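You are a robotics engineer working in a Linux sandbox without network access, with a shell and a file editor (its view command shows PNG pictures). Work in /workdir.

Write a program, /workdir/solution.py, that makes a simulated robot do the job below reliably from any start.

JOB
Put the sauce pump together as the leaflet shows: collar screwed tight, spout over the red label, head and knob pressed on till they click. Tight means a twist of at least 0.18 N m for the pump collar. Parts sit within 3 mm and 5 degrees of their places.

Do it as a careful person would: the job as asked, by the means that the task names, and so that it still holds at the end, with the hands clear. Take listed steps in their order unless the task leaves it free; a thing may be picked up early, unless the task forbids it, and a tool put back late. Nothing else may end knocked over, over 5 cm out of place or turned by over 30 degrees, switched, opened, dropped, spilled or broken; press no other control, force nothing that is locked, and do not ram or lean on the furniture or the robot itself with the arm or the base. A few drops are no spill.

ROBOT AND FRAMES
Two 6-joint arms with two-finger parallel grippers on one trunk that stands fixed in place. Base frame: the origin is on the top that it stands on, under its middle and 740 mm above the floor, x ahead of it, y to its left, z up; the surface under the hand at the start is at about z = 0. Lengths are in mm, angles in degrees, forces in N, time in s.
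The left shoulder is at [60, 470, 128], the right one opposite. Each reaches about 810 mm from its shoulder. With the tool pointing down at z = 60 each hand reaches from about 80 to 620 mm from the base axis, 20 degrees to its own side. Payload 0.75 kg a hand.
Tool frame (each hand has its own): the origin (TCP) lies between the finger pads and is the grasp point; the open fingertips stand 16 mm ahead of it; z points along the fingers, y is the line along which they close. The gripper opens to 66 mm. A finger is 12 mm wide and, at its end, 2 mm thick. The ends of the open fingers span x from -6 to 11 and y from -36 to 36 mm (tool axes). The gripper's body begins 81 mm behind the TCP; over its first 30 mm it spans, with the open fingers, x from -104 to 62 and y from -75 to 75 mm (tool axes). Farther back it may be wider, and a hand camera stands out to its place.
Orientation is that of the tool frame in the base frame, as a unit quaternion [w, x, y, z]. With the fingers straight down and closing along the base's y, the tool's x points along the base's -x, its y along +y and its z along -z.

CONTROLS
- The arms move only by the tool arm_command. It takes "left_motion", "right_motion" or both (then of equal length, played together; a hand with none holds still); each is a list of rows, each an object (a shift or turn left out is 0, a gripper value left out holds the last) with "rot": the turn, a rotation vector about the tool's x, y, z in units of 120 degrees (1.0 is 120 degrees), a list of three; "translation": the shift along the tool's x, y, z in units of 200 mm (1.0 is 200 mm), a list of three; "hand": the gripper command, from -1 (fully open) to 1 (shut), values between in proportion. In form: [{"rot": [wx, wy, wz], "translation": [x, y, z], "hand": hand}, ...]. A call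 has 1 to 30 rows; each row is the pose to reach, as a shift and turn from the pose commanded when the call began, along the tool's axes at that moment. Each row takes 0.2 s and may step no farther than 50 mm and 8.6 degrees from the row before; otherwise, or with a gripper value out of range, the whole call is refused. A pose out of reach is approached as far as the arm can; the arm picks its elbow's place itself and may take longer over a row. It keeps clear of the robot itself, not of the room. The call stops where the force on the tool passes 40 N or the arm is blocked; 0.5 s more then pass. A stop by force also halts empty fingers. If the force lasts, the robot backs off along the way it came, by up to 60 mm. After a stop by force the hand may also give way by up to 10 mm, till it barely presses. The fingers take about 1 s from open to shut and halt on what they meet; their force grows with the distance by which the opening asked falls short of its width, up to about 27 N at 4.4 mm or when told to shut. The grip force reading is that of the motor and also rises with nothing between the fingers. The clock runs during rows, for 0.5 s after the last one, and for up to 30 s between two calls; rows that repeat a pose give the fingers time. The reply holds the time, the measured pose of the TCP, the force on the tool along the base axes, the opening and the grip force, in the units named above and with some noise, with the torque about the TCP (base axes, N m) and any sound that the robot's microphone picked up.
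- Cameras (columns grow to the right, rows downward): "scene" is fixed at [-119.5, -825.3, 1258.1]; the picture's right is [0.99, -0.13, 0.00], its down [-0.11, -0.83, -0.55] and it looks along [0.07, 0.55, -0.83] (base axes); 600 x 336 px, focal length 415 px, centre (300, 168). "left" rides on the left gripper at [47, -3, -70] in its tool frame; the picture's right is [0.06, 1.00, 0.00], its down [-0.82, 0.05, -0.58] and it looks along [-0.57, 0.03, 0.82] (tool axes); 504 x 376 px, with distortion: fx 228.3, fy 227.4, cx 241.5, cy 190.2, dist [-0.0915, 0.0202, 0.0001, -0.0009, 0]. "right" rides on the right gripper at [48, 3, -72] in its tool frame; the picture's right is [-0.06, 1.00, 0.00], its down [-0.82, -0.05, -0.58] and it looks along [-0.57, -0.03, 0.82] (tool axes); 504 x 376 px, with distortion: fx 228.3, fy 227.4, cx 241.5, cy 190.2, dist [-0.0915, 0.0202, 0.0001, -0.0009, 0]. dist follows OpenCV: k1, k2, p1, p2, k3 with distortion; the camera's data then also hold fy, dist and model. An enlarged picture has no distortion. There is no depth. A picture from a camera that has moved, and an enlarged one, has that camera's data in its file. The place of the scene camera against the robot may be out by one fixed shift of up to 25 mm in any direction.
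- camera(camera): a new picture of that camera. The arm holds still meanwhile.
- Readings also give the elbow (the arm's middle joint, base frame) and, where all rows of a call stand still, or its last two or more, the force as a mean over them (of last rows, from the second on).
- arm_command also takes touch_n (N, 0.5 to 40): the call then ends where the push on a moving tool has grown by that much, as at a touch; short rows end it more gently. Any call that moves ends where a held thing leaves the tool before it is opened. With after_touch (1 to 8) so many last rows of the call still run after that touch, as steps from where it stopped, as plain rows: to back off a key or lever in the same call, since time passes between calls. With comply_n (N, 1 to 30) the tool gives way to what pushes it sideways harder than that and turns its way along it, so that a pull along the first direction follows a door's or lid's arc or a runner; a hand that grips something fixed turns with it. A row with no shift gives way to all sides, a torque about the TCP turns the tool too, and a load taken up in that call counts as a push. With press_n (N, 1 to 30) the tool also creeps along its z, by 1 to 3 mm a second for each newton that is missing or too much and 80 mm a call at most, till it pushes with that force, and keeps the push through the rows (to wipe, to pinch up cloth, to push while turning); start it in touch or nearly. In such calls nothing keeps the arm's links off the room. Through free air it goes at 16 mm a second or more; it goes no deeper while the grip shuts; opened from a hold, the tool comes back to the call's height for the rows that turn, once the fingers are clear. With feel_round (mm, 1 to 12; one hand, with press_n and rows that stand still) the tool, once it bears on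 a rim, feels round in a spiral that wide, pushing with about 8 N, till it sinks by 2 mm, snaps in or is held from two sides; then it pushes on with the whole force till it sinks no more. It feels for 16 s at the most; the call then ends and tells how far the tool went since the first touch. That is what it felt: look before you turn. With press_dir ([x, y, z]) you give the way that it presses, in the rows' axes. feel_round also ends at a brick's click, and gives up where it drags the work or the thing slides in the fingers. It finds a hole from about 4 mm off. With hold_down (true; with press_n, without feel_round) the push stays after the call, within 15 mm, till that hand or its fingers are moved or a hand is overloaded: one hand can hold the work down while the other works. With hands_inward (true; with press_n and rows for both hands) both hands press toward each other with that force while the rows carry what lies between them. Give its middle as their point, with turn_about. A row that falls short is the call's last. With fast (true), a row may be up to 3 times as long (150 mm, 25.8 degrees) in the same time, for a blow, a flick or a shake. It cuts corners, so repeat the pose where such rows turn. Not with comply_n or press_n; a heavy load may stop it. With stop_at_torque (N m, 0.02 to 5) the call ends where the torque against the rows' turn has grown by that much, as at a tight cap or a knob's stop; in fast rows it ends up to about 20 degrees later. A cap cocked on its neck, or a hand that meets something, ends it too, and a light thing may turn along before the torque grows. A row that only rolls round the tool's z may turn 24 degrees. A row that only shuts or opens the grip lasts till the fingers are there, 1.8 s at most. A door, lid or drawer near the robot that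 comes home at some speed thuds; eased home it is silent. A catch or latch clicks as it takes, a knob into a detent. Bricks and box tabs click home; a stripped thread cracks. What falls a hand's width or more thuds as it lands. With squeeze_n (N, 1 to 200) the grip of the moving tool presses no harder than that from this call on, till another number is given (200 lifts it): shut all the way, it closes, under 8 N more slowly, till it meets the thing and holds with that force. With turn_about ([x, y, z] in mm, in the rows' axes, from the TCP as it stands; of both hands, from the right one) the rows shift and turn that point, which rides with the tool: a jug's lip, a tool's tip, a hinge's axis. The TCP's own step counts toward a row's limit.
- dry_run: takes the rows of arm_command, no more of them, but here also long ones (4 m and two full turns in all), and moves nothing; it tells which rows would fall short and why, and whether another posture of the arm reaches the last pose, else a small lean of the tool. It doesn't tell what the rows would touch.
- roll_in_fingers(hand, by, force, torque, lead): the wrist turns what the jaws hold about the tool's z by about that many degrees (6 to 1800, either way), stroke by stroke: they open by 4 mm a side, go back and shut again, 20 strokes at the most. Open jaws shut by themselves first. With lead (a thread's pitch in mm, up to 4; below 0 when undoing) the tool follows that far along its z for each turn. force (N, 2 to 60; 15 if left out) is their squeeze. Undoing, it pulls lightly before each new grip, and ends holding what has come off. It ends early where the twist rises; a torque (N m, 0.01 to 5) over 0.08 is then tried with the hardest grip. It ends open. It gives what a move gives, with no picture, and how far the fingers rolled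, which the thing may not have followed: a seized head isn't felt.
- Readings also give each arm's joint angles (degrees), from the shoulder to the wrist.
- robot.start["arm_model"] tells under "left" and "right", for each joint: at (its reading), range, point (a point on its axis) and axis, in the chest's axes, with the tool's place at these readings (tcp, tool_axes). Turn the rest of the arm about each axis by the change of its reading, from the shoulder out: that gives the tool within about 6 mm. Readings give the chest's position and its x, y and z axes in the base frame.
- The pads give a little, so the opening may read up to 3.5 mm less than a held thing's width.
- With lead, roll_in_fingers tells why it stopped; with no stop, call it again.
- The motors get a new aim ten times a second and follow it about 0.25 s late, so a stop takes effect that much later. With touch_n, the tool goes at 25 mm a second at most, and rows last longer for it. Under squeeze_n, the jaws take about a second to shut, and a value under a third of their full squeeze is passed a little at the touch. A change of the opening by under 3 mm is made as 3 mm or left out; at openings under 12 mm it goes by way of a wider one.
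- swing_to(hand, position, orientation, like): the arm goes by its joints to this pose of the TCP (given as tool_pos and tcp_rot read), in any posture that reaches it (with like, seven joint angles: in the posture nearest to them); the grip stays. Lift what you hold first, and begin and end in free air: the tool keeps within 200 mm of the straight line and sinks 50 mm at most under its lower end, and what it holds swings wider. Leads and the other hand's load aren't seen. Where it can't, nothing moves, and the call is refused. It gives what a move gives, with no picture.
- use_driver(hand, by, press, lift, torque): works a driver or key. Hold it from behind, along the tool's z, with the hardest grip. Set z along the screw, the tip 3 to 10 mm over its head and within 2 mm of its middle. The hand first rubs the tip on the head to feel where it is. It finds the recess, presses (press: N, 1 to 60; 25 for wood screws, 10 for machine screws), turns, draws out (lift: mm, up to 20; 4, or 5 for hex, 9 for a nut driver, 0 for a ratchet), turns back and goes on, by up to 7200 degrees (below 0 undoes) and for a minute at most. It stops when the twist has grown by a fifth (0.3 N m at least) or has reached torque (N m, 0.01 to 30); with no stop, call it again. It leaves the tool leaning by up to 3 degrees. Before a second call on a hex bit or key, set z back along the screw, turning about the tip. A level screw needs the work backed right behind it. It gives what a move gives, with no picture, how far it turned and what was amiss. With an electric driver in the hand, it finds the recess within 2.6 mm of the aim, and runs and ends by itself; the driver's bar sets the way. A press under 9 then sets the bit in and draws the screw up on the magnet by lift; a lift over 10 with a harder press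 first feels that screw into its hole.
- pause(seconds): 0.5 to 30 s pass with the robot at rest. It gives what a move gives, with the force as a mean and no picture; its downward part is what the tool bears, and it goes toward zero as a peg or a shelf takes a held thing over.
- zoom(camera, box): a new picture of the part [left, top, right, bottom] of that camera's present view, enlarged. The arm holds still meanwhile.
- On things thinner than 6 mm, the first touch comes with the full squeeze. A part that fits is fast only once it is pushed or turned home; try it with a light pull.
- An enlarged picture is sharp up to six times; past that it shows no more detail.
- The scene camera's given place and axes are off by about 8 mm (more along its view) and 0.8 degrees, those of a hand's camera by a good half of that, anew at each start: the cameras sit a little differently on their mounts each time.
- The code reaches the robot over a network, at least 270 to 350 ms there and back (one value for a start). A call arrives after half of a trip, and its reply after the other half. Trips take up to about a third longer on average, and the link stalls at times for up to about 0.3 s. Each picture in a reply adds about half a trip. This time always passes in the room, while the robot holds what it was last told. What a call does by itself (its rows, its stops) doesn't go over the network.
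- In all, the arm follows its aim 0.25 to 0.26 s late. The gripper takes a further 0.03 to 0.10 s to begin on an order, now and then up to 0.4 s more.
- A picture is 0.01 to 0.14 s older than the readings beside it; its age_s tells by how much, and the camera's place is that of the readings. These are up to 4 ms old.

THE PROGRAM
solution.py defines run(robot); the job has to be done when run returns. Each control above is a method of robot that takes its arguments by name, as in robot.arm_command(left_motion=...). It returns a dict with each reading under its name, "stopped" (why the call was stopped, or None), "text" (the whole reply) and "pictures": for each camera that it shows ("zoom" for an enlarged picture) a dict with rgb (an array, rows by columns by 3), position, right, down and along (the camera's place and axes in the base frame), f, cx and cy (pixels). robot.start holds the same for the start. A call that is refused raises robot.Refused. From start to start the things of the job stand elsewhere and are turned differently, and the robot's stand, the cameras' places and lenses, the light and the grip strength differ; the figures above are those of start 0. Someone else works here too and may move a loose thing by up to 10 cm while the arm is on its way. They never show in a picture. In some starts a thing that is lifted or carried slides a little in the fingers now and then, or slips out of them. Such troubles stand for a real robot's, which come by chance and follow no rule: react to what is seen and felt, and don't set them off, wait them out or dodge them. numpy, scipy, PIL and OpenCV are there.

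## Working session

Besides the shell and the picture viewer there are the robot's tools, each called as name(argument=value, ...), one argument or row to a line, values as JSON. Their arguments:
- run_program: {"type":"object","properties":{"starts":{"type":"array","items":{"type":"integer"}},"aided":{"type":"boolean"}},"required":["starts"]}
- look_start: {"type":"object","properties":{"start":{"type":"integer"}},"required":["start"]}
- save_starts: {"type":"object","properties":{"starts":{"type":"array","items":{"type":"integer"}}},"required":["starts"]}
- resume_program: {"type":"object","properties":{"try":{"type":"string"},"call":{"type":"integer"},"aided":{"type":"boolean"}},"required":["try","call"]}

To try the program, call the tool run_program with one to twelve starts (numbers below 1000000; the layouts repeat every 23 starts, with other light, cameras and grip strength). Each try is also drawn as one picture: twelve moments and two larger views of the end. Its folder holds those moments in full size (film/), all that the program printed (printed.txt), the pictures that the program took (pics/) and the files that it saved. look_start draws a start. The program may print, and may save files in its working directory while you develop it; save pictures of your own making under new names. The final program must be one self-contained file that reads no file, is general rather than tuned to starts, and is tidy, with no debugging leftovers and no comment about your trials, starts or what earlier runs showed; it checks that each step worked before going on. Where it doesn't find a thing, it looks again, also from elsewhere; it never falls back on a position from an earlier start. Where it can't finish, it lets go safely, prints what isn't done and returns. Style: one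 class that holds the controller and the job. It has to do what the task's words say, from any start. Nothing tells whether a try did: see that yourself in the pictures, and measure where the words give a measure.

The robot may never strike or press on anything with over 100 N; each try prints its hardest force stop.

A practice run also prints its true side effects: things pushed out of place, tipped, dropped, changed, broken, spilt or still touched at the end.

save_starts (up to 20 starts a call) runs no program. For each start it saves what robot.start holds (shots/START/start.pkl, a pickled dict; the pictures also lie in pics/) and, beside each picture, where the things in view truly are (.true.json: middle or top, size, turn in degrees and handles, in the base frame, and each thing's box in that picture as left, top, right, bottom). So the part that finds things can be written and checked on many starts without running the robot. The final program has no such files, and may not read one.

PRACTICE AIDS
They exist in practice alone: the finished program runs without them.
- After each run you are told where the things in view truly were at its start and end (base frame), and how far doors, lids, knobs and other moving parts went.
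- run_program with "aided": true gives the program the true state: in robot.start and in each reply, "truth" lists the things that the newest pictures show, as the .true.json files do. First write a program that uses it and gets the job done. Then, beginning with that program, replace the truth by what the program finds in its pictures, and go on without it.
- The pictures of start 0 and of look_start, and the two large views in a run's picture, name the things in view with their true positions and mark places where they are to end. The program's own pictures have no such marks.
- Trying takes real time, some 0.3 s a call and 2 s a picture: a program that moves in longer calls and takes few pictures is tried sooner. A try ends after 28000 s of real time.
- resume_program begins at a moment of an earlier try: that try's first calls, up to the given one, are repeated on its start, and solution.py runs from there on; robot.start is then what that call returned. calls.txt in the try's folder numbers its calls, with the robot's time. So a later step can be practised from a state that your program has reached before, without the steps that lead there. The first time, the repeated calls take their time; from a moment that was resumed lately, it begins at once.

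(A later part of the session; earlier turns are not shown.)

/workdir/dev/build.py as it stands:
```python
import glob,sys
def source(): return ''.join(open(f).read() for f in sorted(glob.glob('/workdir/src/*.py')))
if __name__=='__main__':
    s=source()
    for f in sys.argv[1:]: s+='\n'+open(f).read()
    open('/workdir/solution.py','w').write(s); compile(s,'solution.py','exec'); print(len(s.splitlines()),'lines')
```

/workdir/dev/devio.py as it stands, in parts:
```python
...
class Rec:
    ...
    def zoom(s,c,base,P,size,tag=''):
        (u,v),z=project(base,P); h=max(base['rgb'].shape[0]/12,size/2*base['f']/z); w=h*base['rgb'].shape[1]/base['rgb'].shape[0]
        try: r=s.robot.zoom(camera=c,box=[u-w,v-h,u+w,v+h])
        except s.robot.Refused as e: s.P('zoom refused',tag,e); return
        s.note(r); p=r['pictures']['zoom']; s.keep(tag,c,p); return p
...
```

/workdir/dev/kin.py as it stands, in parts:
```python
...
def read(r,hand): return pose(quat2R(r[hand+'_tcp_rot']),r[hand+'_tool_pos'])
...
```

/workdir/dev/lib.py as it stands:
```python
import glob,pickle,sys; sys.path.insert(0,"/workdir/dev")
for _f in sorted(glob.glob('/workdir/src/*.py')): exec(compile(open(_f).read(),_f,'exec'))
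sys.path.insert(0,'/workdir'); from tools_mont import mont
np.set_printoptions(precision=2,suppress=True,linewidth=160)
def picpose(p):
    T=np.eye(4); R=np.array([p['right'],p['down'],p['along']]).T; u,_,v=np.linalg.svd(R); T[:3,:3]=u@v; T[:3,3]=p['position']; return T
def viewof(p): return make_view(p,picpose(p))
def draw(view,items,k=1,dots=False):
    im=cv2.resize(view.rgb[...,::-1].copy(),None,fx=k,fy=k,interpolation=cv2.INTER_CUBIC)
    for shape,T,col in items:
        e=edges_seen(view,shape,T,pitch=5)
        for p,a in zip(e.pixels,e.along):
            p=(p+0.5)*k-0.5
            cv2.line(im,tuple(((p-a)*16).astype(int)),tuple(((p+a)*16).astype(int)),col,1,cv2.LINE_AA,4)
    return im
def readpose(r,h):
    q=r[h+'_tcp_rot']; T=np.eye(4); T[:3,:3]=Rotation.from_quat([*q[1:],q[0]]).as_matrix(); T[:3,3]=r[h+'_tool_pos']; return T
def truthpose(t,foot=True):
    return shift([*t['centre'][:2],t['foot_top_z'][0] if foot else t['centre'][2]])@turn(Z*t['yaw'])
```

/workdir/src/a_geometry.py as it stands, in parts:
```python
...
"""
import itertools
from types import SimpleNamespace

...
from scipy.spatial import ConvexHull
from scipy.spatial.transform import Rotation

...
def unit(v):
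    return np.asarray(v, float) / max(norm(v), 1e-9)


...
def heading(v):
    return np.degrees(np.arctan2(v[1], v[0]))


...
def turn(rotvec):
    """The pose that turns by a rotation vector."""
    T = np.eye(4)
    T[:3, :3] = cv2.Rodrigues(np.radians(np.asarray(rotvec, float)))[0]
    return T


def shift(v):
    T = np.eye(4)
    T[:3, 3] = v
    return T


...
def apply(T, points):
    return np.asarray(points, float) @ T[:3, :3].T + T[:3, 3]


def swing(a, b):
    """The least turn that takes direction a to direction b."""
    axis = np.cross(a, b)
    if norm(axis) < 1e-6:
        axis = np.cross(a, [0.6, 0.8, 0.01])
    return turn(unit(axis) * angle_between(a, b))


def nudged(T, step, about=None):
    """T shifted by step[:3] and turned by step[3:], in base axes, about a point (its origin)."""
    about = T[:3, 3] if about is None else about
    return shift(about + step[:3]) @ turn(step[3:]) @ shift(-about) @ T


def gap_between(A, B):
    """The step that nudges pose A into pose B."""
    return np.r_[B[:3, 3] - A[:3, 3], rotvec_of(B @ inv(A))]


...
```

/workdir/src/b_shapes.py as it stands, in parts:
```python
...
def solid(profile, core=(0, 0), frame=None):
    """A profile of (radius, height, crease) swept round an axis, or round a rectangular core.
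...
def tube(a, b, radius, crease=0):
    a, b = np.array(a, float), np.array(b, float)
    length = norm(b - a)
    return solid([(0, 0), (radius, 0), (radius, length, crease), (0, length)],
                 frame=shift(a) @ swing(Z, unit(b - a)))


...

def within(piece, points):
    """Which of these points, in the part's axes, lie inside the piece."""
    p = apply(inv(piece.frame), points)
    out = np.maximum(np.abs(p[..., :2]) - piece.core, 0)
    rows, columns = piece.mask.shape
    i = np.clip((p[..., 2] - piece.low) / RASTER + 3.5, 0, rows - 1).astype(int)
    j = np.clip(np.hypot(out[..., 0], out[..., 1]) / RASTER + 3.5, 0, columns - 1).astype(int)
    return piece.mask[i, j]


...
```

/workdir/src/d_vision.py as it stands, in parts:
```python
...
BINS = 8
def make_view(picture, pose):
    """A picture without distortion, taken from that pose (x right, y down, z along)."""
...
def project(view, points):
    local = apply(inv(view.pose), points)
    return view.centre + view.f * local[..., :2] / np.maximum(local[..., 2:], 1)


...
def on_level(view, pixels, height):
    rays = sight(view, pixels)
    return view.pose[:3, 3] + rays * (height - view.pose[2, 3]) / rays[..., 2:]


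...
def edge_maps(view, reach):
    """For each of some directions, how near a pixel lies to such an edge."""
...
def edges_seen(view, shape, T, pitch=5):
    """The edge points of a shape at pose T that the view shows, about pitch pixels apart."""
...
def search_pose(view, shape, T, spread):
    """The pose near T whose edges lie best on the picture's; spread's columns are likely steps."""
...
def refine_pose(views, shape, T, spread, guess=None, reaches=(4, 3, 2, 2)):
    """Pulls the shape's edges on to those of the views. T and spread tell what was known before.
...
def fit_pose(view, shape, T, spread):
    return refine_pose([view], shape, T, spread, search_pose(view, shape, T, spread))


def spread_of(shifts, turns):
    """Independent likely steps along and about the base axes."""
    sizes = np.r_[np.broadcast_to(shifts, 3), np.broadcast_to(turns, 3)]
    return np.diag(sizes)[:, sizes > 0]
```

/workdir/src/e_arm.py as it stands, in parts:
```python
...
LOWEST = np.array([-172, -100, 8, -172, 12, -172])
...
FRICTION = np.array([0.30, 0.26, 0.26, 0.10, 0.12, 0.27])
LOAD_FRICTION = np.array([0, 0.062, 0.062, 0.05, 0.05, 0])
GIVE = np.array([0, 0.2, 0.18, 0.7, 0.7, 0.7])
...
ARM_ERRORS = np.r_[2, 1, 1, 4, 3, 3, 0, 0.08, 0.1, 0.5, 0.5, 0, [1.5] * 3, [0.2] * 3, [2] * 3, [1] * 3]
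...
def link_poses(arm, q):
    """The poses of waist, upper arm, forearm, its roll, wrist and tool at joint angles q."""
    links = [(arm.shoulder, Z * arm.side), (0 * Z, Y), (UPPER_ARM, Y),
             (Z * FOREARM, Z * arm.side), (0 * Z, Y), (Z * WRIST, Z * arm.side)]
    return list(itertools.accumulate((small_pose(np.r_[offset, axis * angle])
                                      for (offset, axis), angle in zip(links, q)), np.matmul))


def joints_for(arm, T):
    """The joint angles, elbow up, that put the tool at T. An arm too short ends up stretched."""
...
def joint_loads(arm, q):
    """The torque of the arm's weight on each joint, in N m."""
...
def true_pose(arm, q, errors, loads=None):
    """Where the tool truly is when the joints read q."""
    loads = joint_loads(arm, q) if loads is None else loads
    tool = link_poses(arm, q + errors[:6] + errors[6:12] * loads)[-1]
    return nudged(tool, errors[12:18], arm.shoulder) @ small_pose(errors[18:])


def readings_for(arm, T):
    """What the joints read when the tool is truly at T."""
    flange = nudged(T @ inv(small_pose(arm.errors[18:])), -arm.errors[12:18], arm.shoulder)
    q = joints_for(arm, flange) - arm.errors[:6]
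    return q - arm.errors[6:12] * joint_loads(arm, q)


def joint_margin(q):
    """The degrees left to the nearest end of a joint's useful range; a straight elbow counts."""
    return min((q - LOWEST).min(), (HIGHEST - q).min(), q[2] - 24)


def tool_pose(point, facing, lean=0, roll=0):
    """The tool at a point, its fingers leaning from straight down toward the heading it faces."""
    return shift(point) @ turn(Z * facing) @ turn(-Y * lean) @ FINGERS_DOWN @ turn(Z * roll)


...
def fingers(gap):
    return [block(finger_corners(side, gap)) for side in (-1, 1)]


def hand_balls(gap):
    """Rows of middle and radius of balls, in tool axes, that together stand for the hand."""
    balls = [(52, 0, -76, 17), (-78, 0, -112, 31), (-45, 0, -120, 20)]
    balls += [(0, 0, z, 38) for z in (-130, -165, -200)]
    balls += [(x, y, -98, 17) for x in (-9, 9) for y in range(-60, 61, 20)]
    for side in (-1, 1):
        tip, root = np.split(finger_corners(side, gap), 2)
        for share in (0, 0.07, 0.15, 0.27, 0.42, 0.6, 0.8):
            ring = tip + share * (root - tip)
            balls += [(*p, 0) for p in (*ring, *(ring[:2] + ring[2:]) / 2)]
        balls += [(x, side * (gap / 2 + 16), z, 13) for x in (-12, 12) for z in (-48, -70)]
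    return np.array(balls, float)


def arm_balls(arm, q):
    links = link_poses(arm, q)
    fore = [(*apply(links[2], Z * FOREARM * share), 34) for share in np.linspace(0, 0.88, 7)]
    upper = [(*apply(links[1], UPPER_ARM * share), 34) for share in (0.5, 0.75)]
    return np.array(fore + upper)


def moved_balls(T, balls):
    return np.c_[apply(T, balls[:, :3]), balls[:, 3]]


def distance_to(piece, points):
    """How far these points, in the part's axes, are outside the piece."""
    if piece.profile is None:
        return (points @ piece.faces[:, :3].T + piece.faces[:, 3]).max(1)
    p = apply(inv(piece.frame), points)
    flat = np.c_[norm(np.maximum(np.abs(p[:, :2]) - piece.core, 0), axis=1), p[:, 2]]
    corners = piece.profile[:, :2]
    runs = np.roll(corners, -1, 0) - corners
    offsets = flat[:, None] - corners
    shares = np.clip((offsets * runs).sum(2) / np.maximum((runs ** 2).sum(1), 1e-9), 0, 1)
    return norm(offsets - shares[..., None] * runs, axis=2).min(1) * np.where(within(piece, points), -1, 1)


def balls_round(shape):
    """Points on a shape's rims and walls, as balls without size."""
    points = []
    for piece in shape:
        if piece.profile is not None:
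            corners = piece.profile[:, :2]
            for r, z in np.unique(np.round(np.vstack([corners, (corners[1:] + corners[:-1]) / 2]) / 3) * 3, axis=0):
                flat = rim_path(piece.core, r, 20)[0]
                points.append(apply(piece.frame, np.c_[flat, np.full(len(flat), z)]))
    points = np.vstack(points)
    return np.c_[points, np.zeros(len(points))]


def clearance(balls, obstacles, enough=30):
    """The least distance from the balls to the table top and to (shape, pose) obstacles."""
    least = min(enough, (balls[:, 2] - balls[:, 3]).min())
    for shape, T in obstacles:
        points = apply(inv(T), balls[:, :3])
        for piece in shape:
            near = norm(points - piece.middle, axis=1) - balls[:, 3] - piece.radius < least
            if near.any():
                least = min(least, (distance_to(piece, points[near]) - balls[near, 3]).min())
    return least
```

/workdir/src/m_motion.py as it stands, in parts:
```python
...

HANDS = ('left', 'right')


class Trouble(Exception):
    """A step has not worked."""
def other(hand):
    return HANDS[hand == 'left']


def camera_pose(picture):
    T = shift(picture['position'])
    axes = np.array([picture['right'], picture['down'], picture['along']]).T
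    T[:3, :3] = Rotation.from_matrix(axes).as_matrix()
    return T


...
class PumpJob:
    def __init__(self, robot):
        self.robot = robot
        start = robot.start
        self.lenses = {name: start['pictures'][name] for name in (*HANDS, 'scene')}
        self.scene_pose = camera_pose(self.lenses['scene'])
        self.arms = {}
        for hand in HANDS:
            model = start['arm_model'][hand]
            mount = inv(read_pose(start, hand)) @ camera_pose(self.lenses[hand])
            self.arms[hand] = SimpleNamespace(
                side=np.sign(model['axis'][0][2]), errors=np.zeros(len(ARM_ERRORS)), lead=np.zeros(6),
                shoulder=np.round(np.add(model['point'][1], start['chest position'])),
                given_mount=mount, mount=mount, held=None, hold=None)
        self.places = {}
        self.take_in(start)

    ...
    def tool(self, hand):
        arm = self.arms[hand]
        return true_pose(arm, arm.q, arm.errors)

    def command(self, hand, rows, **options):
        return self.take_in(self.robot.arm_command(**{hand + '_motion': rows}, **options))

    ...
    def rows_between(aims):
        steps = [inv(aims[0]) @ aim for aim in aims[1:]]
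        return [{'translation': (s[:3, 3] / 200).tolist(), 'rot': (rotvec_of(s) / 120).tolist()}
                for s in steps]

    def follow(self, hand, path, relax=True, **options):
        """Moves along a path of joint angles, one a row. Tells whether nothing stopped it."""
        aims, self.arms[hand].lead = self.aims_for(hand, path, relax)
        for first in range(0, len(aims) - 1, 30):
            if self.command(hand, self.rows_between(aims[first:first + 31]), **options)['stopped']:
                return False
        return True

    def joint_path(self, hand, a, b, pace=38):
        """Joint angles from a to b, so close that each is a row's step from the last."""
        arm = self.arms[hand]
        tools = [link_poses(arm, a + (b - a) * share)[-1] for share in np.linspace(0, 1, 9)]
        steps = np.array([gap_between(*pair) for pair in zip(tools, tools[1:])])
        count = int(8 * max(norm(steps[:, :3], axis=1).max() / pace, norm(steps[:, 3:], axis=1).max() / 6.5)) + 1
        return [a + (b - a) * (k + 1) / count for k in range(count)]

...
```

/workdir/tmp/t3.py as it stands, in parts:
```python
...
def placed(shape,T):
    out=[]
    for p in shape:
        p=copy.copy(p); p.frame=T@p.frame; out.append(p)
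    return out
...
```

```bash
cd /workdir; python3 - <<'E'
import re
p='src/b_shapes.py'; s=open(p).read()
s=s.replace('''def within(piece, points):''','''def placed(shape, T):
    """A shape of swept pieces, moved to pose T."""
    return [SimpleNamespace(**{**vars(piece), 'frame': T @ piece.frame, 'middle': apply(T, piece.middle)})
            for piece in shape]


def within(piece, points):''')
open(p,'w').write(s)
p='src/d_vision.py'; s=open(p).read()
s=s.replace('''def spread_of(shifts, turns):
    """Independent likely steps along and about the base axes."""
    sizes = np.r_[np.broadcast_to(shifts, 3), np.broadcast_to(turns, 3)]
    return np.diag(sizes)[:, sizes > 0]
''','''def spread_of(shifts, turns, lever=(0, 0, 0)):
    """Independent likely steps along and about the base axes, of a point that far from the pivot."""
    sizes = np.r_[np.broadcast_to(shifts, 3), np.broadcast_to(turns, 3)]
    steps = np.eye(6)
    steps[:3, 3:] = np.radians(np.cross(np.eye(3), lever)).T
    return (steps * sizes)[:, sizes > 0]


def colours_of(view):
    """The colour class of each pixel."""
    if 'colours' not in view.maps:
        r, g, b = cv2.split(cv2.blur(view.rgb, (3, 3)).astype(np.float32) + 6)
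        tests = {BLUE: (b > 1.55 * r) & (b > 1.2 * g), RED: (r > 1.8 * g) & (r > 1.8 * b),
                 YELLOW: (g > 1.7 * b) & (r > 1.7 * b), BLACK: r + g + b < 280}
        view.maps['colours'] = np.select(list(tests.values()), list(tests), PALE).astype(np.uint8)
    return view.maps['colours']


def cells_of(view, points):
    """Rows and columns of the pixels that show these points, or of the nearest at the border."""
    at = np.clip(project(view, points) + 0.5, 0, view.size - 1).astype(np.int32)
    return at[..., 1], at[..., 0]


def colour_match(view, part, points):
    """From 0 to 1: whether enough of these points on a part (last axis but one) have its colours."""
    right = np.isin(np.arange(PALE + 1), part.colours)
    return np.minimum(1, right[colours_of(view)[cells_of(view, points)]].mean(-1) / part.share)


def inner_points(part, T, edges):
    return 0.8 * edges.points + 0.2 * apply(T, part.middle)


def scan(view, part, T, offsets, reach):
    """Of these shifts of a part from pose T, the score and pose of the one that shows it best."""
    edges = edges_seen(view, part.shape, T)
    if len(edges.pixels) < 12:
        return 0, T
    pick = np.random.default_rng(0).choice(len(edges.pixels), 48, p=edges.weights / edges.weights.sum())
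    bins = np.round(np.arctan2(*edges.normals[pick].T[::-1]) * BINS / np.pi).astype(int) % BINS
    scores = 1.0
    for count in (12, 48):
        points = edges.points[pick[:count]] + offsets[:, None]
        scores = edge_maps(view, reach)[(bins[:count], *cells_of(view, points))].mean(1)
        scores *= colour_match(view, part, inner_points(part, T, edges)[pick[:count]] + offsets[:, None])
        best = np.argsort(-scores)[:len(offsets) // 12 + 1]
        offsets = offsets[best]
    return scores[best[0]], shift(offsets[0]) @ T
''')
open(p,'w').write(s)
E
cat > src/c_parts.py <<'E'
# ---------------------------------------------------------------- the things on the table

BLUE, RED, YELLOW, BLACK, PALE = range(5)
BOARD = 8.0


def part(shape, colours, share=0.7, period=0, lying=()):
    """A thing with its origin at the middle of its foot.

    share of it has one of the colours; it looks the same after a turn by period degrees (0: any);
    lying lists the directions in it that can point up when it doesn't stand."""
    hull = balls_round(shape)[:, :3]
    middle = (hull.min(0) + hull.max(0)) / 2
    rests = [swing(up, Z) @ shift(-middle) for up in (Z, *lying)]
    rests = [shift(-Z * apply(T, hull)[:, 2].min()) @ T for T in rests]
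    return SimpleNamespace(shape=shape, colours=colours, share=share, period=period, rests=rests,
                           hull=hull, middle=middle, radius=norm(hull - middle, axis=1).max())


def socket(x, y, outer, inner, height):
    return solid([(inner, BOARD), (outer, BOARD, 0.3), (outer, height, 0.5), (inner, height, 0.5)],
                 frame=shift([x, y, 0]))


MAT = solid([(0, 0), (12, 0), (12, BOARD, 0.5), (0, BOARD)], (88, 103))
NECK = solid([(17.5, 9), (23, 9, 0.5), (23, 27.5, 0.5), (21.5, 29, 0.5), (19, 29, 0.5), (17.5, 27.5, 0.7)])
GREYS = (PALE, BLACK)
PARTS = {
    'mat': part([MAT], [BLUE], period=180),
    'board': part([MAT, socket(60, 70, 22, 18, 54), socket(3, 71, 18, 14, 26), socket(-62, 70, 8, 4, 30)],
                  [BLUE], period=360),
    'crock': part([solid([(0, 0), (14, 0), (16, 2), (16, 118), (14.5, 120), (11, 120, 0.5), (10, 119),
                          (10, 6), (0, 6)], (59, 40))], [PALE], period=180),
    'lid': part([solid([(0, 6), (18, 6), (18, 9, 0.7), (0, 9)], (59, 40)), NECK,
                 solid([(0, 0), (9, 0), (9, 6), (0, 6)], (59, 40))], GREYS, period=180),
    'cylinder': part([solid([(0, 0), (7, 0), (16.5, 14), (16.5, 120), (19.5, 120, 0.3), (19.5, 128, 0.5),
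                             (15.5, 128, 0.2), (13, 125.5, 0.7), (13, 20), (0, 20)])], [PALE], lying=[X]),
    'ball': part([solid([(7.5 * np.sin(a) * (a < 3), 7.5 - 7.5 * np.cos(a)) for a in np.linspace(0, np.pi, 13)])],
                 GREYS, 0.4),
    'spring': part([solid([(0, 0), (12, 0), (12, 62, 1), (0, 62)])], GREYS, 0.3, lying=[X]),
    'piston': part([solid([(0, 0), (9, 0), (12.5, 4), (12.5, 20, 0.5), (7, 20), (7, 76, 0.3), (5, 76), (5, 86, 0.3), (0, 86)])],
                   GREYS, lying=[X + 0.08 * Z]),
    'collar': part([solid([(23.5, 0), (27, 0), (27, 26, 0.3), (7.5, 26, 0.7), (7.5, 22), (23.5, 22)])], [BLACK]),
    'ring': part([solid([(7.5, 0), (14, 0), (14, 14, 0.7), (9.5, 14, 0.3), (7.5, 12, 0.7)])], [YELLOW]),
    'head': part([solid([(5, 0, 0.3), (14, 0, 0.3), (14, 30, 0.3), (5, 30), (5, 39), (0, 39), (0, 10), (5, 10)]),
                  tube([0, -13, 21], [0, -66, 21], 4.5), tube([0, -65, 22], [0, -71, 10], 4.5)],
                 GREYS, period=360, lying=[X - 0.14 * Y, -X - 0.14 * Y]),
    'knob': part([solid([(0, 0), (19, 0), (19, 14, 0.2), (15, 18, 0.2), (0, 18)])], [RED]),
}
# The robot's pole and the feet of its arms, and the space behind the pole where the leaflet stands.
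FIXTURES = [solid([(0, 0), (50, 0), (50, 48), (42, 50), (42, 105), (22, 110), (22, 600), (0, 600)]),
            solid([(0, 0), (20, 0), (20, 420), (0, 420)], (300, 100), turn(Z * 45) @ shift([-200, 215, 0]))]
for foot in (shift([60, -470, 0]), shift([60, 470, 0])):
    FIXTURES += [solid([(0, 0), (104, 0), (104, 20), (72, 20), (66, 90), (55, 160), (0, 160)], frame=foot),
                 solid([(0, 0), (20, 0), (20, 45), (0, 45)], (35, 35), foot @ shift([-115, 0, 0]))]
E
python3 - <<'E'
p='/workdir/src/e_arm.py'; s=open(p).read()
i=s.index('def distance_to'); j=s.index('def clearance')
moved=s[i:j]; s=s[:i]+s[j:]
open(p,'w').write(s)
p='/workdir/src/b_shapes.py'; s=open(p).read()
s=s.rstrip('\n')+'\n\n\n'+moved
s=s.replace("np.unique(np.round(np.vstack([corners, (corners[1:] + corners[:-1]) / 2]) / 3) * 3, axis=0):","""spots[np.unique(np.round(spots / 3), axis=0, return_index=True)[1]]:""").replace("""            for r, z in spots[""","""            spots = np.vstack([corners, (corners[1:] + corners[:-1]) / 2])
            for r, z in spots[""")
open(p,'w').write(s)
p='/workdir/src/m_motion.py'; s=open(p).read()
s=s.replace("HANDS = ('left', 'right')\n","HANDS = ('left', 'right')\nHOME = np.array([0.0, -19, 91, 0, 109, 0])\n")
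s=s.replace("self.scene_pose = camera_pose(self.lenses['scene'])","self.scene_error = np.zeros(6)")
s=s.rstrip('\n')+'''

    def settle(self, hand, T):
        """Shakes the friction out of the joints, so that the tool comes to rest at T."""
        arm = self.arms[hand]
        q = readings_for(arm, T)
        loads = joint_loads(arm, q)
        band = (FRICTION + LOAD_FRICTION * np.abs(loads)) * [1, 1, -1, 1, 1, 1]
        swings = np.repeat(np.linspace(1.5, 0.5, 10) * (-1) ** np.arange(10), 2)
        aims = [arm.q + arm.lead, *(q + band * s for s in swings), q]
        arm.lead = np.zeros(6)
        self.command(hand, self.rows_between([link_poses(arm, aim - GIVE * loads)[-1] for aim in aims]))

    def obstacles(self, *but):
        held = [arm.held for arm in self.arms.values()]
        return [(FIXTURES, np.eye(4))] + [(PARTS[name].shape, T) for name, T in self.places.items()
                                          if name not in (*but, *held)]

    def room(self, hand, q, obstacles, gap=None, load=None, enough=30):
        """The clearance of an arm at joint angles q, with a load of points in its tool's axes."""
        arm, second = self.arms[hand], self.arms[other(hand)]
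        T = true_pose(arm, q, arm.errors)
        balls = moved_balls(T, hand_balls(arm.gap if gap is None else gap))
        if load is not None:
            balls = np.vstack([balls, np.c_[apply(T, load), np.zeros(len(load))]])
        own = arm_balls(arm, q)
        others = np.vstack([arm_balls(second, second.q),
                            moved_balls(self.tool(other(hand)), hand_balls(second.gap))])
        whole = np.vstack([balls, own])
        return min(clearance(whole, obstacles, enough), apart(whole, others), apart(balls, own[-2:]))

    def load(self, hand):
        arm = self.arms[hand]
        return apply(arm.hold, PARTS[arm.held].hull) if arm.held else None

    def travel(self, hand, goal):
        """Takes an arm through free air to these joint angles."""
        start, obstacles, load = self.arms[hand].q, self.obstacles(), self.load(hand)
        ends = start, goal
        raised = [np.maximum(q - [0, 22, 0, 0, 0, 0], LOWEST) for q in ends]
        folded = [np.r_[q[0], HOME[1:5], q[5]] for q in ends]
        needs = [self.room(hand, q, obstacles, load=load, enough=45) for q in ends]
        options = []
        for vias in ([], raised[:1], raised[1:], raised, [raised[0], *folded, raised[1]]):
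            stops = [start, *vias, goal]
            path = [q for a, b in zip(stops, stops[1:]) for q in self.joint_path(hand, a, b)]
            wanted = [min(45, needs[0] + 6 * (k + 1), needs[1] + 6 * (len(path) - 1 - k)) for k in range(len(path))]
            spare = min(self.room(hand, q, obstacles, load=load, enough=45) - 0.75 * w for q, w in zip(path, wanted))
            options.append((spare, path))
            if spare >= 0:
                break
        spare, path = max(options, key=lambda option: option[0])
        if spare < -20 or not self.follow(hand, path):
            raise Trouble(f'the {hand} arm found no free way')
'''
open(p,'w').write(s)
p='/workdir/src/e_arm.py'; s=open(p).read()
s=s.replace('''def clearance(''','''def apart(balls, others):
    return (cdist(balls[:, :3], others[:, :3]) - balls[:, 3:] - others[:, 3]).min()


def clearance(''').replace("def hand_balls(gap):","@functools.lru_cache\ndef hand_balls(gap):")
open(p,'w').write(s)
p='/workdir/src/a_geometry.py'; s=open(p).read()
s=s.replace("import itertools\n","import functools\nimport itertools\n").replace("from scipy.spatial.transform","from scipy.spatial.distance import cdist\nfrom scipy.spatial.transform")
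open(p,'w').write(s)
E
cat > src/n_looking.py <<'E'

    # ------------------------------------------------------------ looking

    def eye(self, camera, given, errors=None):
        """Where a camera truly is whose picture gives this pose for it."""
        if camera == 'scene':
            return nudged(given, self.scene_error if errors is None else errors)
        arm = self.arms[camera]
        q = joints_for(arm, given @ inv(arm.given_mount))
        return true_pose(arm, q, arm.errors if errors is None else errors) @ arm.mount

    def view_of(self, camera, picture):
        view = make_view(picture, self.eye(camera, camera_pose(picture)))
        view.camera, view.given = camera, camera_pose(picture)
        if camera in HANDS:
            view.tool = view.pose @ inv(self.arms[camera].mount)
            view.screens = [(fingers(self.arms[camera].gap), view.tool)]
        return view

    def look(self, camera, points=None, margin=15):
        """A view from a camera: the whole, or enlarged round these points if it can show them."""
        if points is None:
            return self.view_of(camera, self.robot.camera(camera=camera)['pictures'][camera])
        lens = self.lenses[camera]
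        pose = self.eye(camera, camera_pose(lens)) if camera == 'scene' else self.tool(camera) @ self.arms[camera].mount
        local = apply(inv(pose), points)
        flat = local[:, :2] / np.maximum(local[:, 2:], 10)
        size = np.array(lens['rgb'].shape[1::-1])
        half = lens['f'] * (np.ptp(flat, axis=0) / 2 + margin / max(local[:, 2].min(), 10))
        half = size * np.clip((half / size).max(), 1 / 12, 1 / 2)
        middle = lens['f'] * (flat.min(0) + flat.max(0)) / 2 + [lens['cx'], lens['cy']]
        middle = np.clip(middle, half, size - half)
        box = np.r_[middle - half, middle + half].tolist()
        return self.view_of(camera, self.robot.zoom(camera=camera, box=box)['pictures']['zoom'])

    def vantage(self, hand, point, distance, facing, lean, roll, way=None):
        """The tool's pose that has the point this far from its camera, along a way in tool axes."""
        mount = self.arms[hand].mount
        ahead = mount[:3, 3] + distance * (mount[:3, 2] if way is None else unit(way))
        return tool_pose(point, facing, lean, roll) @ shift(-ahead)

    def bearing(self, hand, point):
        return heading(point - self.arms[hand].shoulder)

    def floor(self, points):
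        """The height of the table or board under these points."""
        on_board = [within(MAT, apply(inv(self.places[name]), points * [1, 1, 0] + Z))
                    for name in ('board', 'mat') if name in self.places]
        return BOARD * np.any(on_board, axis=0)

    def sift(self, view, name, middle, half):
        """The best guess, with its score, for each way that a part may rest in a square of the table."""
        thing = PARTS[name]
        grain = norm(middle - view.pose[:3, 3]) / view.f
        guesses = []
        for k, rest in enumerate(thing.rests):
            period = 360 if k else thing.period
            step = max(2.5 * grain, thing.radius / (9 if period else 20))
            steps = np.arange(-half, half + step, step)
            offsets = np.array(np.meshgrid(steps, steps, 0)).reshape(3, -1).T
            offsets[:, 2] = self.floor(middle + offsets) * (name not in BASES)
            yaws = np.linspace(0, period, int(np.radians(period) * thing.radius / 2 / step) + 1, endpoint=False)
            guesses.append(max((scan(view, thing, shift(middle) @ turn(Z * yaw) @ rest, offsets, int(1.2 * step / grain))
                                for yaw in yaws), key=lambda guess: guess[0]))
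        return guesses

    def examine(self, camera, name, T, spread):
        """Fits a part, thought to be near T, to an enlarged picture of it."""
        thing = PARTS[name]
        view = self.look(camera, apply(T, thing.hull), 10 + 2 * norm(spread[0]))
        view.screens += [(PARTS[n].shape, self.places[n]) for n in ('crock', 'board', 'lid')
                         if n != name and n in self.places]
        fit = fit_pose(view, thing.shape, T, spread)
        fit.view, fit.score = view, 0
        edges = edges_seen(view, thing.shape, fit.pose)
        if len(edges.points) >= 12:
            fit.score = fit.seen * colour_match(view, thing, inner_points(thing, fit.pose, edges))
        return fit

    def find_bases(self):
        """Finds the two boards and the crock in the scene camera's pictures."""
        view = self.look('scene')
        self.sightings = []
        for name in BASES:
            guesses = [guess for middle in TILES for guess in self.sift(view, name, middle, TILE / 2)
                       if all(norm((guess[1] - T)[:2, 3]) > 120 for T in self.places.values())]
            fits = [self.examine('scene', name, T, spread_of(9, [1, 1, 4]))
                    for _, T in sorted(guesses, key=lambda guess: -guess[0])[:3]]
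            fit = max(fits, key=lambda fit: fit.score)
            print(name, np.round([g[0] for g in sorted(guesses, key=lambda guess: -guess[0])[:4]], 2), np.round([f.score for f in fits], 2), file=LOG)
            self.sightings.append((fit.view, name, fit))
            foot = on_level(fit.view, project(fit.view, fit.pose[:3, 3]), 0)
            self.places[name] = shift(foot) @ turn(Z * heading(fit.pose[:3, 0]))

    def survey_postures(self, hand, count=8):
        """Postures, as unlike as may be, from which the hand's camera sees the boards or the crock."""
        arm, rng, options = self.arms[hand], np.random.default_rng(0), []
        obstacles = self.obstacles()
        for name in BASES * 150:
            point = self.places[name][:3, 3]
            facing, lean, roll = rng.uniform([-70, -20, -150], [70, 40, 150])
            T = self.vantage(hand, point, rng.uniform(300, 430), self.bearing(hand, point) + facing, lean, roll)
            q = joints_for(arm, T)
            if (joint_margin(q) > 8 and 190 < T[2, 3] < 350 and -5 < q[0] * arm.side * np.sign(-arm.shoulder[1]) < 150
                    and self.room(hand, q, obstacles, enough=60) > 55):
                options.append(q)
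        chosen = options[:1]
        scaled = np.array(options) / np.std(options, axis=0)
        while len(chosen) < count:
            chosen.append(options[cdist(scaled, chosen / np.std(options, axis=0)).min(1).argmax()])
        return sorted(chosen, key=lambda q: q[5])

    def adjust(self, sightings):
        """Finds the errors of the arms and the scene camera that best agree with these sightings."""
        sizes = np.r_[ARM_ERRORS, ARM_ERRORS, SCENE_ERRORS, [50, 50, 5] * len(BASES)]
        views = {id(view): view for view, _, _ in sightings}
        terms = []
        for view, name, fit in sightings:
            shake = spread_of(0.3, 0.07, fit.pose[:3, 3] - view.pose[:3, 3]) * (1 if view.camera in HANDS else 0.3)
            terms.append((id(view), name, inv(view.pose) @ fit.pose,
                          inv(np.linalg.cholesky(fit.cover + shake @ shake.T))))

        def unpack(p):
            *errors, moves = np.split(p * sizes, np.cumsum([len(ARM_ERRORS)] * 2 + [6]))
            return (dict(zip((*HANDS, 'scene'), errors)),
                    {name: nudged(self.places[name], np.array([x, y, 0, 0, 0, yaw]))
                     for name, (x, y, yaw) in zip(BASES, moves.reshape(-1, 3))})

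        @functools.lru_cache(maxsize=500)
        def eye(key, errors):
            return self.eye(views[key].camera, views[key].given, np.array(errors))

        def misfits(p):
            errors, places = unpack(p)
            return np.concatenate([p] + [
                weigh @ gap_between(eye(key, tuple(errors[views[key].camera])) @ local, places[name])
                for key, name, local, weigh in terms])

        p = np.zeros(len(sizes))
        for scale in (30, 2):
            r = least_squares(misfits, p, loss='cauchy', f_scale=scale, max_nfev=6); p = r.x
        print('adjust', np.round(norm(r.fun[len(p):].reshape(-1, 6), axis=1), 1), '\n', np.round(p, 1), file=LOG)
        errors, places = unpack(p)
        self.scene_error = errors['scene']
        for hand, arm in self.arms.items():
            arm.errors = errors[hand]
        self.places.update(places)

    def calibrate(self):
        """Learns where the cameras truly sit and how far the arms are from their readings."""
        for hand, arm in self.arms.items():
            view = self.look(hand)
            view.pose, view.screens = arm.mount, []
            arm.mount = inv(fit_pose(view, fingers(arm.gap), np.eye(4), spread_of(5, 0.5)).pose) @ arm.mount
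            self.travel(hand, HOME)
        self.find_bases()
        views = []
        for hand in HANDS:
            for q in self.survey_postures(hand):
                self.travel(hand, q)
                views.append(self.look(hand))
            self.travel(hand, HOME)
        for shifts, turns in ((14, 3.5), (3, 0.7)):
            sightings = list(self.sightings)
            for view in views:
                view.pose = self.eye(view.camera, view.given)
                sightings += self.sight_bases(view, shifts, turns)
            self.adjust(sightings)

    def sight_bases(self, view, shifts, turns):
        """Fits the boards and the crock to a hand's view: first all as one, then each by itself."""
        eye, arm = view.pose[:3, 3], self.arms[view.camera]
        screens = [(fingers(arm.gap), view.pose @ inv(arm.mount)), (FIXTURES[:1], np.eye(4))]
        view.screens = screens
        T = shift(on_level(view, view.centre, 0))
        near = [name for name in BASES if norm(self.places[name][:3, 3] - eye) < 650]
        if not near:
            return []
        whole = [piece for name in near for piece in placed(PARTS[name].shape, inv(T) @ self.places[name])]
        spread = spread_of(shifts, turns, T[:3, 3] - eye)
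        guess = search_pose(view, whole, search_pose(view, whole, T, spread), spread * 0.3)
        moved = refine_pose([view], whole, T, spread * 5, guess, (4, 4, 3, 3)).pose @ inv(T)
        sightings = []
        for name in near:
            view.screens = screens + [(PARTS[n].shape, moved @ self.places[n]) for n in near if n != name]
            fit = refine_pose([view], PARTS[name].shape, moved @ self.places[name], spread_of(15, 5), reaches=(3, 2, 2))
            if fit.seen > 0.4 and fit.count > 40:
                sightings.append((view, name, fit))
        print(view.camera, [(n, round(float(f.seen), 2), f.count) for _, n, f in sightings], file=LOG)
        view.maps.clear()
        return sightings
E
python3 - <<'E'
p='/workdir/src/m_motion.py'; s=open(p).read()
s=s.replace("HOME = np","""BASES = ('board', 'mat', 'crock')
TILE = 220
TILES = [np.array([x, y, 0.0]) for x in range(-220, 500, TILE) for y in range(-440, 500, TILE) if -760 < x - y < 760 and y - x < 500]
SCENE_ERRORS = np.r_[[15] * 3, [0.8] * 3]
LOG = open('log.txt', 'w', buffering=1)
HOME = np""")
open(p,'w').write(s)
E
cat > dev/dbg.py <<'E'
import pickle,time
np.set_printoptions(precision=2,suppress=True,linewidth=170)
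TRUE={'crock':'sauce crock','lid':'crock lid','cylinder':'pump cylinder','ball':'valve ball','spring':'pump spring','piston':'pump piston','ring':'portion ring','collar':'pump collar','head':'spout head','knob':'pump knob','board':'blue peg board'}
def P(*a): print(*a,file=LOG)
class Spy:
    def __init__(s,robot): s.r=robot; s.start=robot.start; s.Refused=robot.Refused; s.truth={}; s.note(robot.start); s.last=None; s.n=0
    def note(s,r):
        if 'truth' in r:
            t=r['truth']; t=t if isinstance(t,list) else t['things']
            s.truth.update({a['name']:a for a in t})
    def __getattr__(s,k):
        def f(**kw):
            s.n+=1; r=getattr(s.r,k)(**kw); s.note(r); s.last=r; return r
        return f
    def pose(s,n):
        t=s.truth.get(TRUE.get(n))
        return t and shift([*t['centre'][:2],t['foot_top_z'][0]])@turn(Z*t['yaw'])
def slim(view): return dict(rgb=view.rgb,f=view.f,cx=view.centre[0]+.5,cy=view.centre[1]+.5,pose=view.pose,camera=view.camera,tool=getattr(view,'tool',None))
E
cat > tmp/x4.py <<'E'
def run(robot):
    robot=Spy(robot); J=PumpJob(robot); t=time.process_time()
    J.calibrate(); P('cpu',time.process_time()-t,'calls',robot.n)
    for n in('board','crock'): P(n,gap_between(J.places[n],robot.pose(n)))
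    P(J.scene_error)
E
python3 dev/build.py dev/dbg.py tmp/x4.py; cd tmp; python3 -c "exec(open('/workdir/dev/lib.py').read()); print(len(TILES)); print({n:len(p.hull) for n,p in PARTS.items()})"
```

```text
1032 linesTraceback (most recent call last):
  File "<string>", line 1, in <module>
    exec(open('/workdir/dev/lib.py').read()); print(len(TILES)); print({n:len(p.hull) for n,p in PARTS.items()})
    ~~~~^^^^^^^^^^^^^^^^^^^^^^^^^^^^^^^^^^^^
  File "<string>", line 2, in <module>
  File "/workdir/src/n_looking.py", line 4
    def eye(self, camera, given, errors=None):
IndentationError: unexpected indent
```

run_program(
  starts=[3],
  aided=true,
)

```text
start 3: the program ran to its end; ended at 115 s after 49 calls; force stops 0; side effects: none; picture: runs/013_start3/film.png
truly, at the start (base frame, mm): sauce crock middle [88.0, -110.0, 60.0], turned 50.0 degrees; crock lid middle [-206.0, -235.0, 23.0], turned 43.0 degrees; pump cylinder middle [320.0, -52.0, 64.0], turned -15.0 degrees; valve ball middle [212.0, 25.0, 23.0], turned 45.0 degrees; pump spring middle [46.0, 70.0, 31.0], turned 8.0 degrees; pump piston middle [188.0, 347.0, 43.0], turned -176.0 degrees; portion ring middle [235.0, 63.0, 15.0], turned -108.0 degrees; pump collar middle [-78.0, -319.0, 21.0], turned 109.0 degrees; spout head middle [266.0, 127.0, 28.0], turned 45.0 degrees; pump knob middle [-64.0, -146.0, 9.0], turned 10.0 degrees; blue peg board middle [205.0, 120.0, 27.0], turned 45.0 degrees; glass cloth middle [326.0, 383.0, 24.0], its own corners [[303.0, 286.0, 13.0], [243.0, 407.0, 1.0], [336.0, 401.0, 58.0], [478.0, 349.0, 2.0]], 25% lying open
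truly, at the end (base frame, mm): sauce crock middle [88.0, -110.0, 60.0], turned 50.0 degrees; crock lid middle [-206.0, -235.0, 23.0], turned 43.0 degrees; pump cylinder middle [320.0, -52.0, 64.0], turned -15.0 degrees; valve ball middle [212.0, 25.0, 23.0], turned 45.0 degrees; pump spring middle [46.0, 70.0, 31.0], turned 8.0 degrees; pump piston middle [188.0, 347.0, 43.0], turned -176.0 degrees; portion ring middle [235.0, 63.0, 15.0], turned -108.0 degrees; pump collar middle [-78.0, -319.0, 21.0], turned 109.0 degrees; spout head middle [266.0, 127.0, 28.0], turned 45.0 degrees; pump knob middle [-64.0, -146.0, 9.0], turned 10.0 degrees; glass cloth middle [326.0, 383.0, 24.0], its own corners [[303.0, 286.0, 13.0], [243.0, 407.0, 1.0], [336.0, 401.0, 58.0], [478.0, 349.0, 2.0]], 25% lying open
```

```bash
cd /workdir; cat $(ls -d runs/* | tail -1)/log.txt
```

```text
board [0.78 0.77 0.7  0.58] [0.6  0.6  0.12]
mat [0.79 0.64 0.52 0.31] [0.32 0.36 0.08]
crock [0.77 0.76 0.68 0.67] [0.67 0.8  0.08]
left [('board', 0.73, 204), ('crock', 0.76, 100)]
left [('board', 0.92, 50), ('mat', 0.42, 58), ('crock', 0.59, 137)]
left [('board', 0.66, 253), ('crock', 0.77, 100)]
left [('board', 0.78, 93), ('crock', 0.69, 164)]
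left [('board', 0.64, 261), ('crock', 0.75, 98)]
left [('board', 0.69, 229), ('crock', 0.65, 74)]
left [('board', 0.62, 256)]
left [('board', 0.67, 245), ('crock', 0.77, 113)]
right [('board', 0.59, 182), ('mat', 0.51, 67), ('crock', 0.75, 144)]
right [('mat', 0.46, 128), ('crock', 0.49, 70)]
right [('board', 0.64, 225), ('crock', 0.45, 46)]
right [('board', 0.65, 120), ('crock', 0.73, 168)]
right [('board', 0.61, 150), ('mat', 0.58, 60), ('crock', 0.67, 146)]
right [('mat', 0.56, 117)]
right [('board', 0.68, 226), ('crock', 0.87, 59)]
right [('crock', 0.7, 160)]
adjust [ 4.   2.5  6.2  2.7  2.1  3.6  6.6  4.2  2.7  1.   1.9  2.9  1.6  1.7  2.   2.1  2.6  1.6  2.4  3.9  1.2  2.8 17.2 10.   3.   1.5  3.6  4.7  2.5  1.6  5.2 24.4  1.6
  1.6  6. ] 
 [-0.6  0.2 -0.6  0.4  1.  -0.4  0.  -0.4 -0.1  1.3 -0.7 -0.  -0.2 -1.1 -0.3 -1.3 -0.6  0.1 -1.9  0.   0.1 -0.1  0.5  0.1 -0.8 -2.2  1.2  1.3 -0.2  0.6  0.   2.3  2.2
  4.2 -1.   0.   0.2  1.2  2.3 -0.7  2.1 -0.1  1.7  0.4 -2.9 -0.3  0.3  0.2 -0.3 -0.4  1.  -0.7  0.1  0.7 -0.2 -0.1  0.1 -0.2 -0.3  0.1 -0.2 -0.2  0.1]
left [('board', 0.73, 204)]
left [('board', 0.92, 49), ('mat', 0.42, 58), ('crock', 0.67, 137)]
left [('board', 0.66, 253), ('crock', 0.78, 95)]
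left [('board', 0.78, 93), ('crock', 0.78, 165)]
left [('board', 0.64, 261), ('crock', 0.75, 98)]
left [('board', 0.69, 229), ('crock', 0.62, 77)]
left [('board', 0.62, 256)]
left [('board', 0.67, 245), ('crock', 0.77, 113)]
right [('board', 0.59, 183), ('mat', 0.55, 68), ('crock', 0.75, 144)]
right [('mat', 0.41, 109)]
right [('board', 0.64, 224), ('crock', 0.45, 47)]
right [('board', 0.66, 120), ('crock', 0.73, 168)]
right [('board', 0.61, 151), ('mat', 0.57, 58), ('crock', 0.68, 146)]
right [('mat', 0.46, 121)]
right [('board', 0.68, 226), ('crock', 0.86, 59)]
right [('crock', 0.74, 165)]
adjust [ 2.   3.2  3.9  2.9  2.5  6.9  5.6  2.2  0.9  0.9  2.   1.4  1.   2.1  1.   2.1  1.5  1.4  3.3  2.9  1.3 21.4  1.4  2.4  2.8  3.6  1.3  1.6  1.9  5.4  1.1  0.4  1.1] 
 [-0.6 -0.3 -0.2  0.4  0.9 -0.5  0.   0.5 -0.4  0.6 -0.9 -0.   0.   0.9 -0.5 -0.9 -0.2  0.1 -1.9  0.5 -0.2  0.   0.5  0.2 -0.7 -1.4  0.7  1.3 -0.2  0.8 -0.   0.9  1.8
  2.5 -1.8  0.  -0.  -0.8  1.7 -0.8  0.6 -0.1  0.7  0.4 -1.4 -0.3  0.3  0.2 -0.4 -0.3  0.4 -0.3 -0.   0.7 -0.   0.1 -0.   0.   0.1 -0.  -0.   0.   0. ]
cpu 15.461972366000001 calls 49
board [ 2.89 -0.04  0.    0.    0.   -0.44]
crock [ 3.07  1.56  0.    0.    0.   -0.58]
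[-5.45 -4.81  6.52 -0.24 -0.04  0.57]
```

```bash
cd /workdir; python3 - <<'E'
p='dev/lib.py'; s=open(p).read()
s=s.replace("for _f in sorted(glob.glob('/workdir/src/*.py')): exec(compile(open(_f).read(),_f,'exec'))","import build; _s=build.source().replace(\"open('log.txt', 'w', buffering=1)\",'sys.stdout'); open('/tmp/all.py','w').write(_s); exec(compile(_s,'/tmp/all.py','exec'))")
s+='''def unslim(d):
    v=make_view(dict(rgb=d['rgb'],f=d['f'],cx=d['cx'],cy=d['cy']),d['pose']); v.camera=d['camera']; v.tool=d.get('tool')
    if v.tool is not None: v.screens=[(fingers(d.get('gap',66)),v.tool)]
    return v
'''
open(p,'w').write(s)
E
cat > tmp/x4.py <<'E'
def run(robot):
    robot=Spy(robot); J=PumpJob(robot); out=[]
    J.calibrate()
    off=J.places['crock'][:3,3]-robot.pose('crock')[:3,3]
    for n in TRUE:
        if n not in J.places and robot.pose(n) is not None and robot.truth[TRUE[n]]['tilt']<30: J.places[n]=shift(off)@robot.pose(n)
    for n in BASES: out.append((n,slim(J.look('scene',apply(J.places[n],PARTS[n].hull)))))
    rng=np.random.default_rng(0)
    for n in ['lid','collar','knob','mat','crock','board','cylinder','ball','spring','piston','ring','head']:
        c=apply(J.places[n],PARTS[n].middle) if n in BASES else np.array(robot.truth[TRUE[n]]['centre'])+off
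        h='right' if n in('lid','collar','knob','mat') else 'left'
        J.travel(other(h),HOME) if abs(J.arms[other(h)].q-HOME).max()>5 else 0
        r=PARTS[n].radius
        for lean in (-25,5,35):
            for k in range(200):
                T=J.vantage(h,c,max(rng.uniform(120,200),r*2.3),J.bearing(h,c)+rng.uniform(-80,80),lean,rng.uniform(-30,30)); q=readings_for(J.arms[h],T)
                if joint_margin(q)>4 and J.room(h,q,J.obstacles())>25 and T[2,3]>60:
                    try: J.travel(h,q)
                    except Trouble as e: P(n,e); continue
                    v=J.look(h,c+r*0.75*np.vstack([np.eye(3),-np.eye(3)]),8); out.append((n,slim(v))); break
    pickle.dump((out,J.places,robot.truth,off),open('views.pkl','wb'))
E
python3 dev/build.py dev/dbg.py tmp/x4.py
```

```text
1048 lines
```

run_program(
  starts=[12,6],
  aided=true,
)

```text
start 12: the program ran to its end; ended at 308 s after 119 calls; force stops 0; side effects: none; picture: runs/014_start12/film.png
truly, at the start (base frame, mm): sauce crock middle [185.0, 7.0, 60.0], turned 45.0 degrees; crock lid middle [-132.0, -192.0, 23.0], turned 10.0 degrees; pump cylinder middle [364.0, 10.0, 17.0], turned -133.0 degrees; valve ball middle [360.0, 158.0, 16.0], turned -148.0 degrees; pump spring middle [375.0, 318.0, 31.0], turned -34.0 degrees; pump piston middle [63.0, 108.0, 43.0], turned -158.0 degrees; portion ring middle [239.0, 144.0, 15.0], turned 43.0 degrees; pump collar middle [117.0, -321.0, 13.0], turned 27.0 degrees; spout head middle [346.0, 190.0, 28.0], turned 43.0 degrees; pump knob middle [272.0, -155.0, 9.0], turned -118.0 degrees; glass cloth middle [397.0, 453.0, 24.0], its own corners [[373.0, 357.0, 13.0], [314.0, 478.0, 1.0], [406.0, 472.0, 58.0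], [549.0, 420.0, 2.0]], 25% lying open; blue peg board middle [284.0, 186.0, 27.0], turned 43.0 degrees
truly, at the end (base frame, mm): sauce crock middle [185.0, 7.0, 60.0], turned 45.0 degrees; crock lid middle [-132.0, -192.0, 23.0], turned 10.0 degrees; pump cylinder middle [364.0, 10.0, 17.0], turned -133.0 degrees; valve ball middle [360.0, 158.0, 16.0], turned -148.0 degrees; pump spring middle [375.0, 318.0, 31.0], turned -34.0 degrees; pump piston middle [63.0, 108.0, 43.0], turned -158.0 degrees; portion ring middle [239.0, 144.0, 15.0], turned 43.0 degrees; pump collar middle [117.0, -321.0, 13.0], turned 27.0 degrees; spout head middle [346.0, 190.0, 28.0], turned 43.0 degrees; pump knob middle [272.0, -155.0, 9.0], turned -118.0 degrees; blue peg board middle [284.0, 186.0, 27.0], turned 43.0 degrees; glass cloth middle [397.0, 454.0, 23.0], its own corners [[379.0, 359.0, 11.0], [313.0, 478.0, 1.0], [406.0, 472.0, 58.0], [549.0, 420.0, 2.0]], 25% lying open

start 6: the program ran to its end; ended at 317 s after 127 calls; force stops 0; side effects: none; picture: runs/014_start6/film.png
truly, at the start (base frame, mm): sauce crock middle [150.0, 52.0, 60.0], turned 41.0 degrees; crock lid middle [-129.0, -205.0, 23.0], turned 53.0 degrees; pump cylinder middle [117.0, 360.0, 64.0], turned -116.0 degrees; valve ball middle [330.0, 155.0, 16.0], turned 140.0 degrees; pump spring middle [340.0, 46.0, 31.0], turned -175.0 degrees; pump piston middle [387.0, 284.0, 51.0], turned 111.0 degrees; portion ring middle [267.0, 182.0, 15.0], turned 45.0 degrees; pump collar middle [223.0, -51.0, 13.0], turned -101.0 degrees; spout head middle [372.0, 233.0, 28.0], turned 45.0 degrees; pump knob middle [-103.0, -340.0, 17.0], turned -35.0 degrees; blue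 peg board middle [311.0, 226.0, 27.0], turned 45.0 degrees; glass cloth middle [432.0, 489.0, 24.0], its own corners [[409.0, 392.0, 13.0], [349.0, 513.0, 1.0], [442.0, 507.0, 58.0], [584.0, 455.0, 2.0]], 25% lying open
truly, at the end (base frame, mm): sauce crock middle [150.0, 52.0, 60.0], turned 41.0 degrees; crock lid middle [-129.0, -205.0, 23.0], turned 53.0 degrees; pump cylinder middle [117.0, 360.0, 64.0], turned -116.0 degrees; valve ball middle [330.0, 155.0, 16.0], turned 140.0 degrees; pump spring middle [340.0, 46.0, 31.0], turned -175.0 degrees; pump piston middle [387.0, 284.0, 51.0], turned 111.0 degrees; portion ring middle [267.0, 182.0, 15.0], turned 45.0 degrees; pump collar middle [223.0, -51.0, 13.0], turned -101.0 degrees; spout head middle [372.0, 233.0, 28.0], turned 45.0 degrees; pump knob middle [-103.0, -340.0, 17.0], turned -35.0 degrees; blue peg board middle [311.0, 226.0, 27.0], turned 45.0 degrees; glass cloth middle [432.0, 489.0, 24.0], its own corners [[409.0, 392.0, 13.0], [349.0, 513.0, 1.0], [442.0, 507.0, 58.0], [584.0, 455.0, 2.0]], 25% lying open
```

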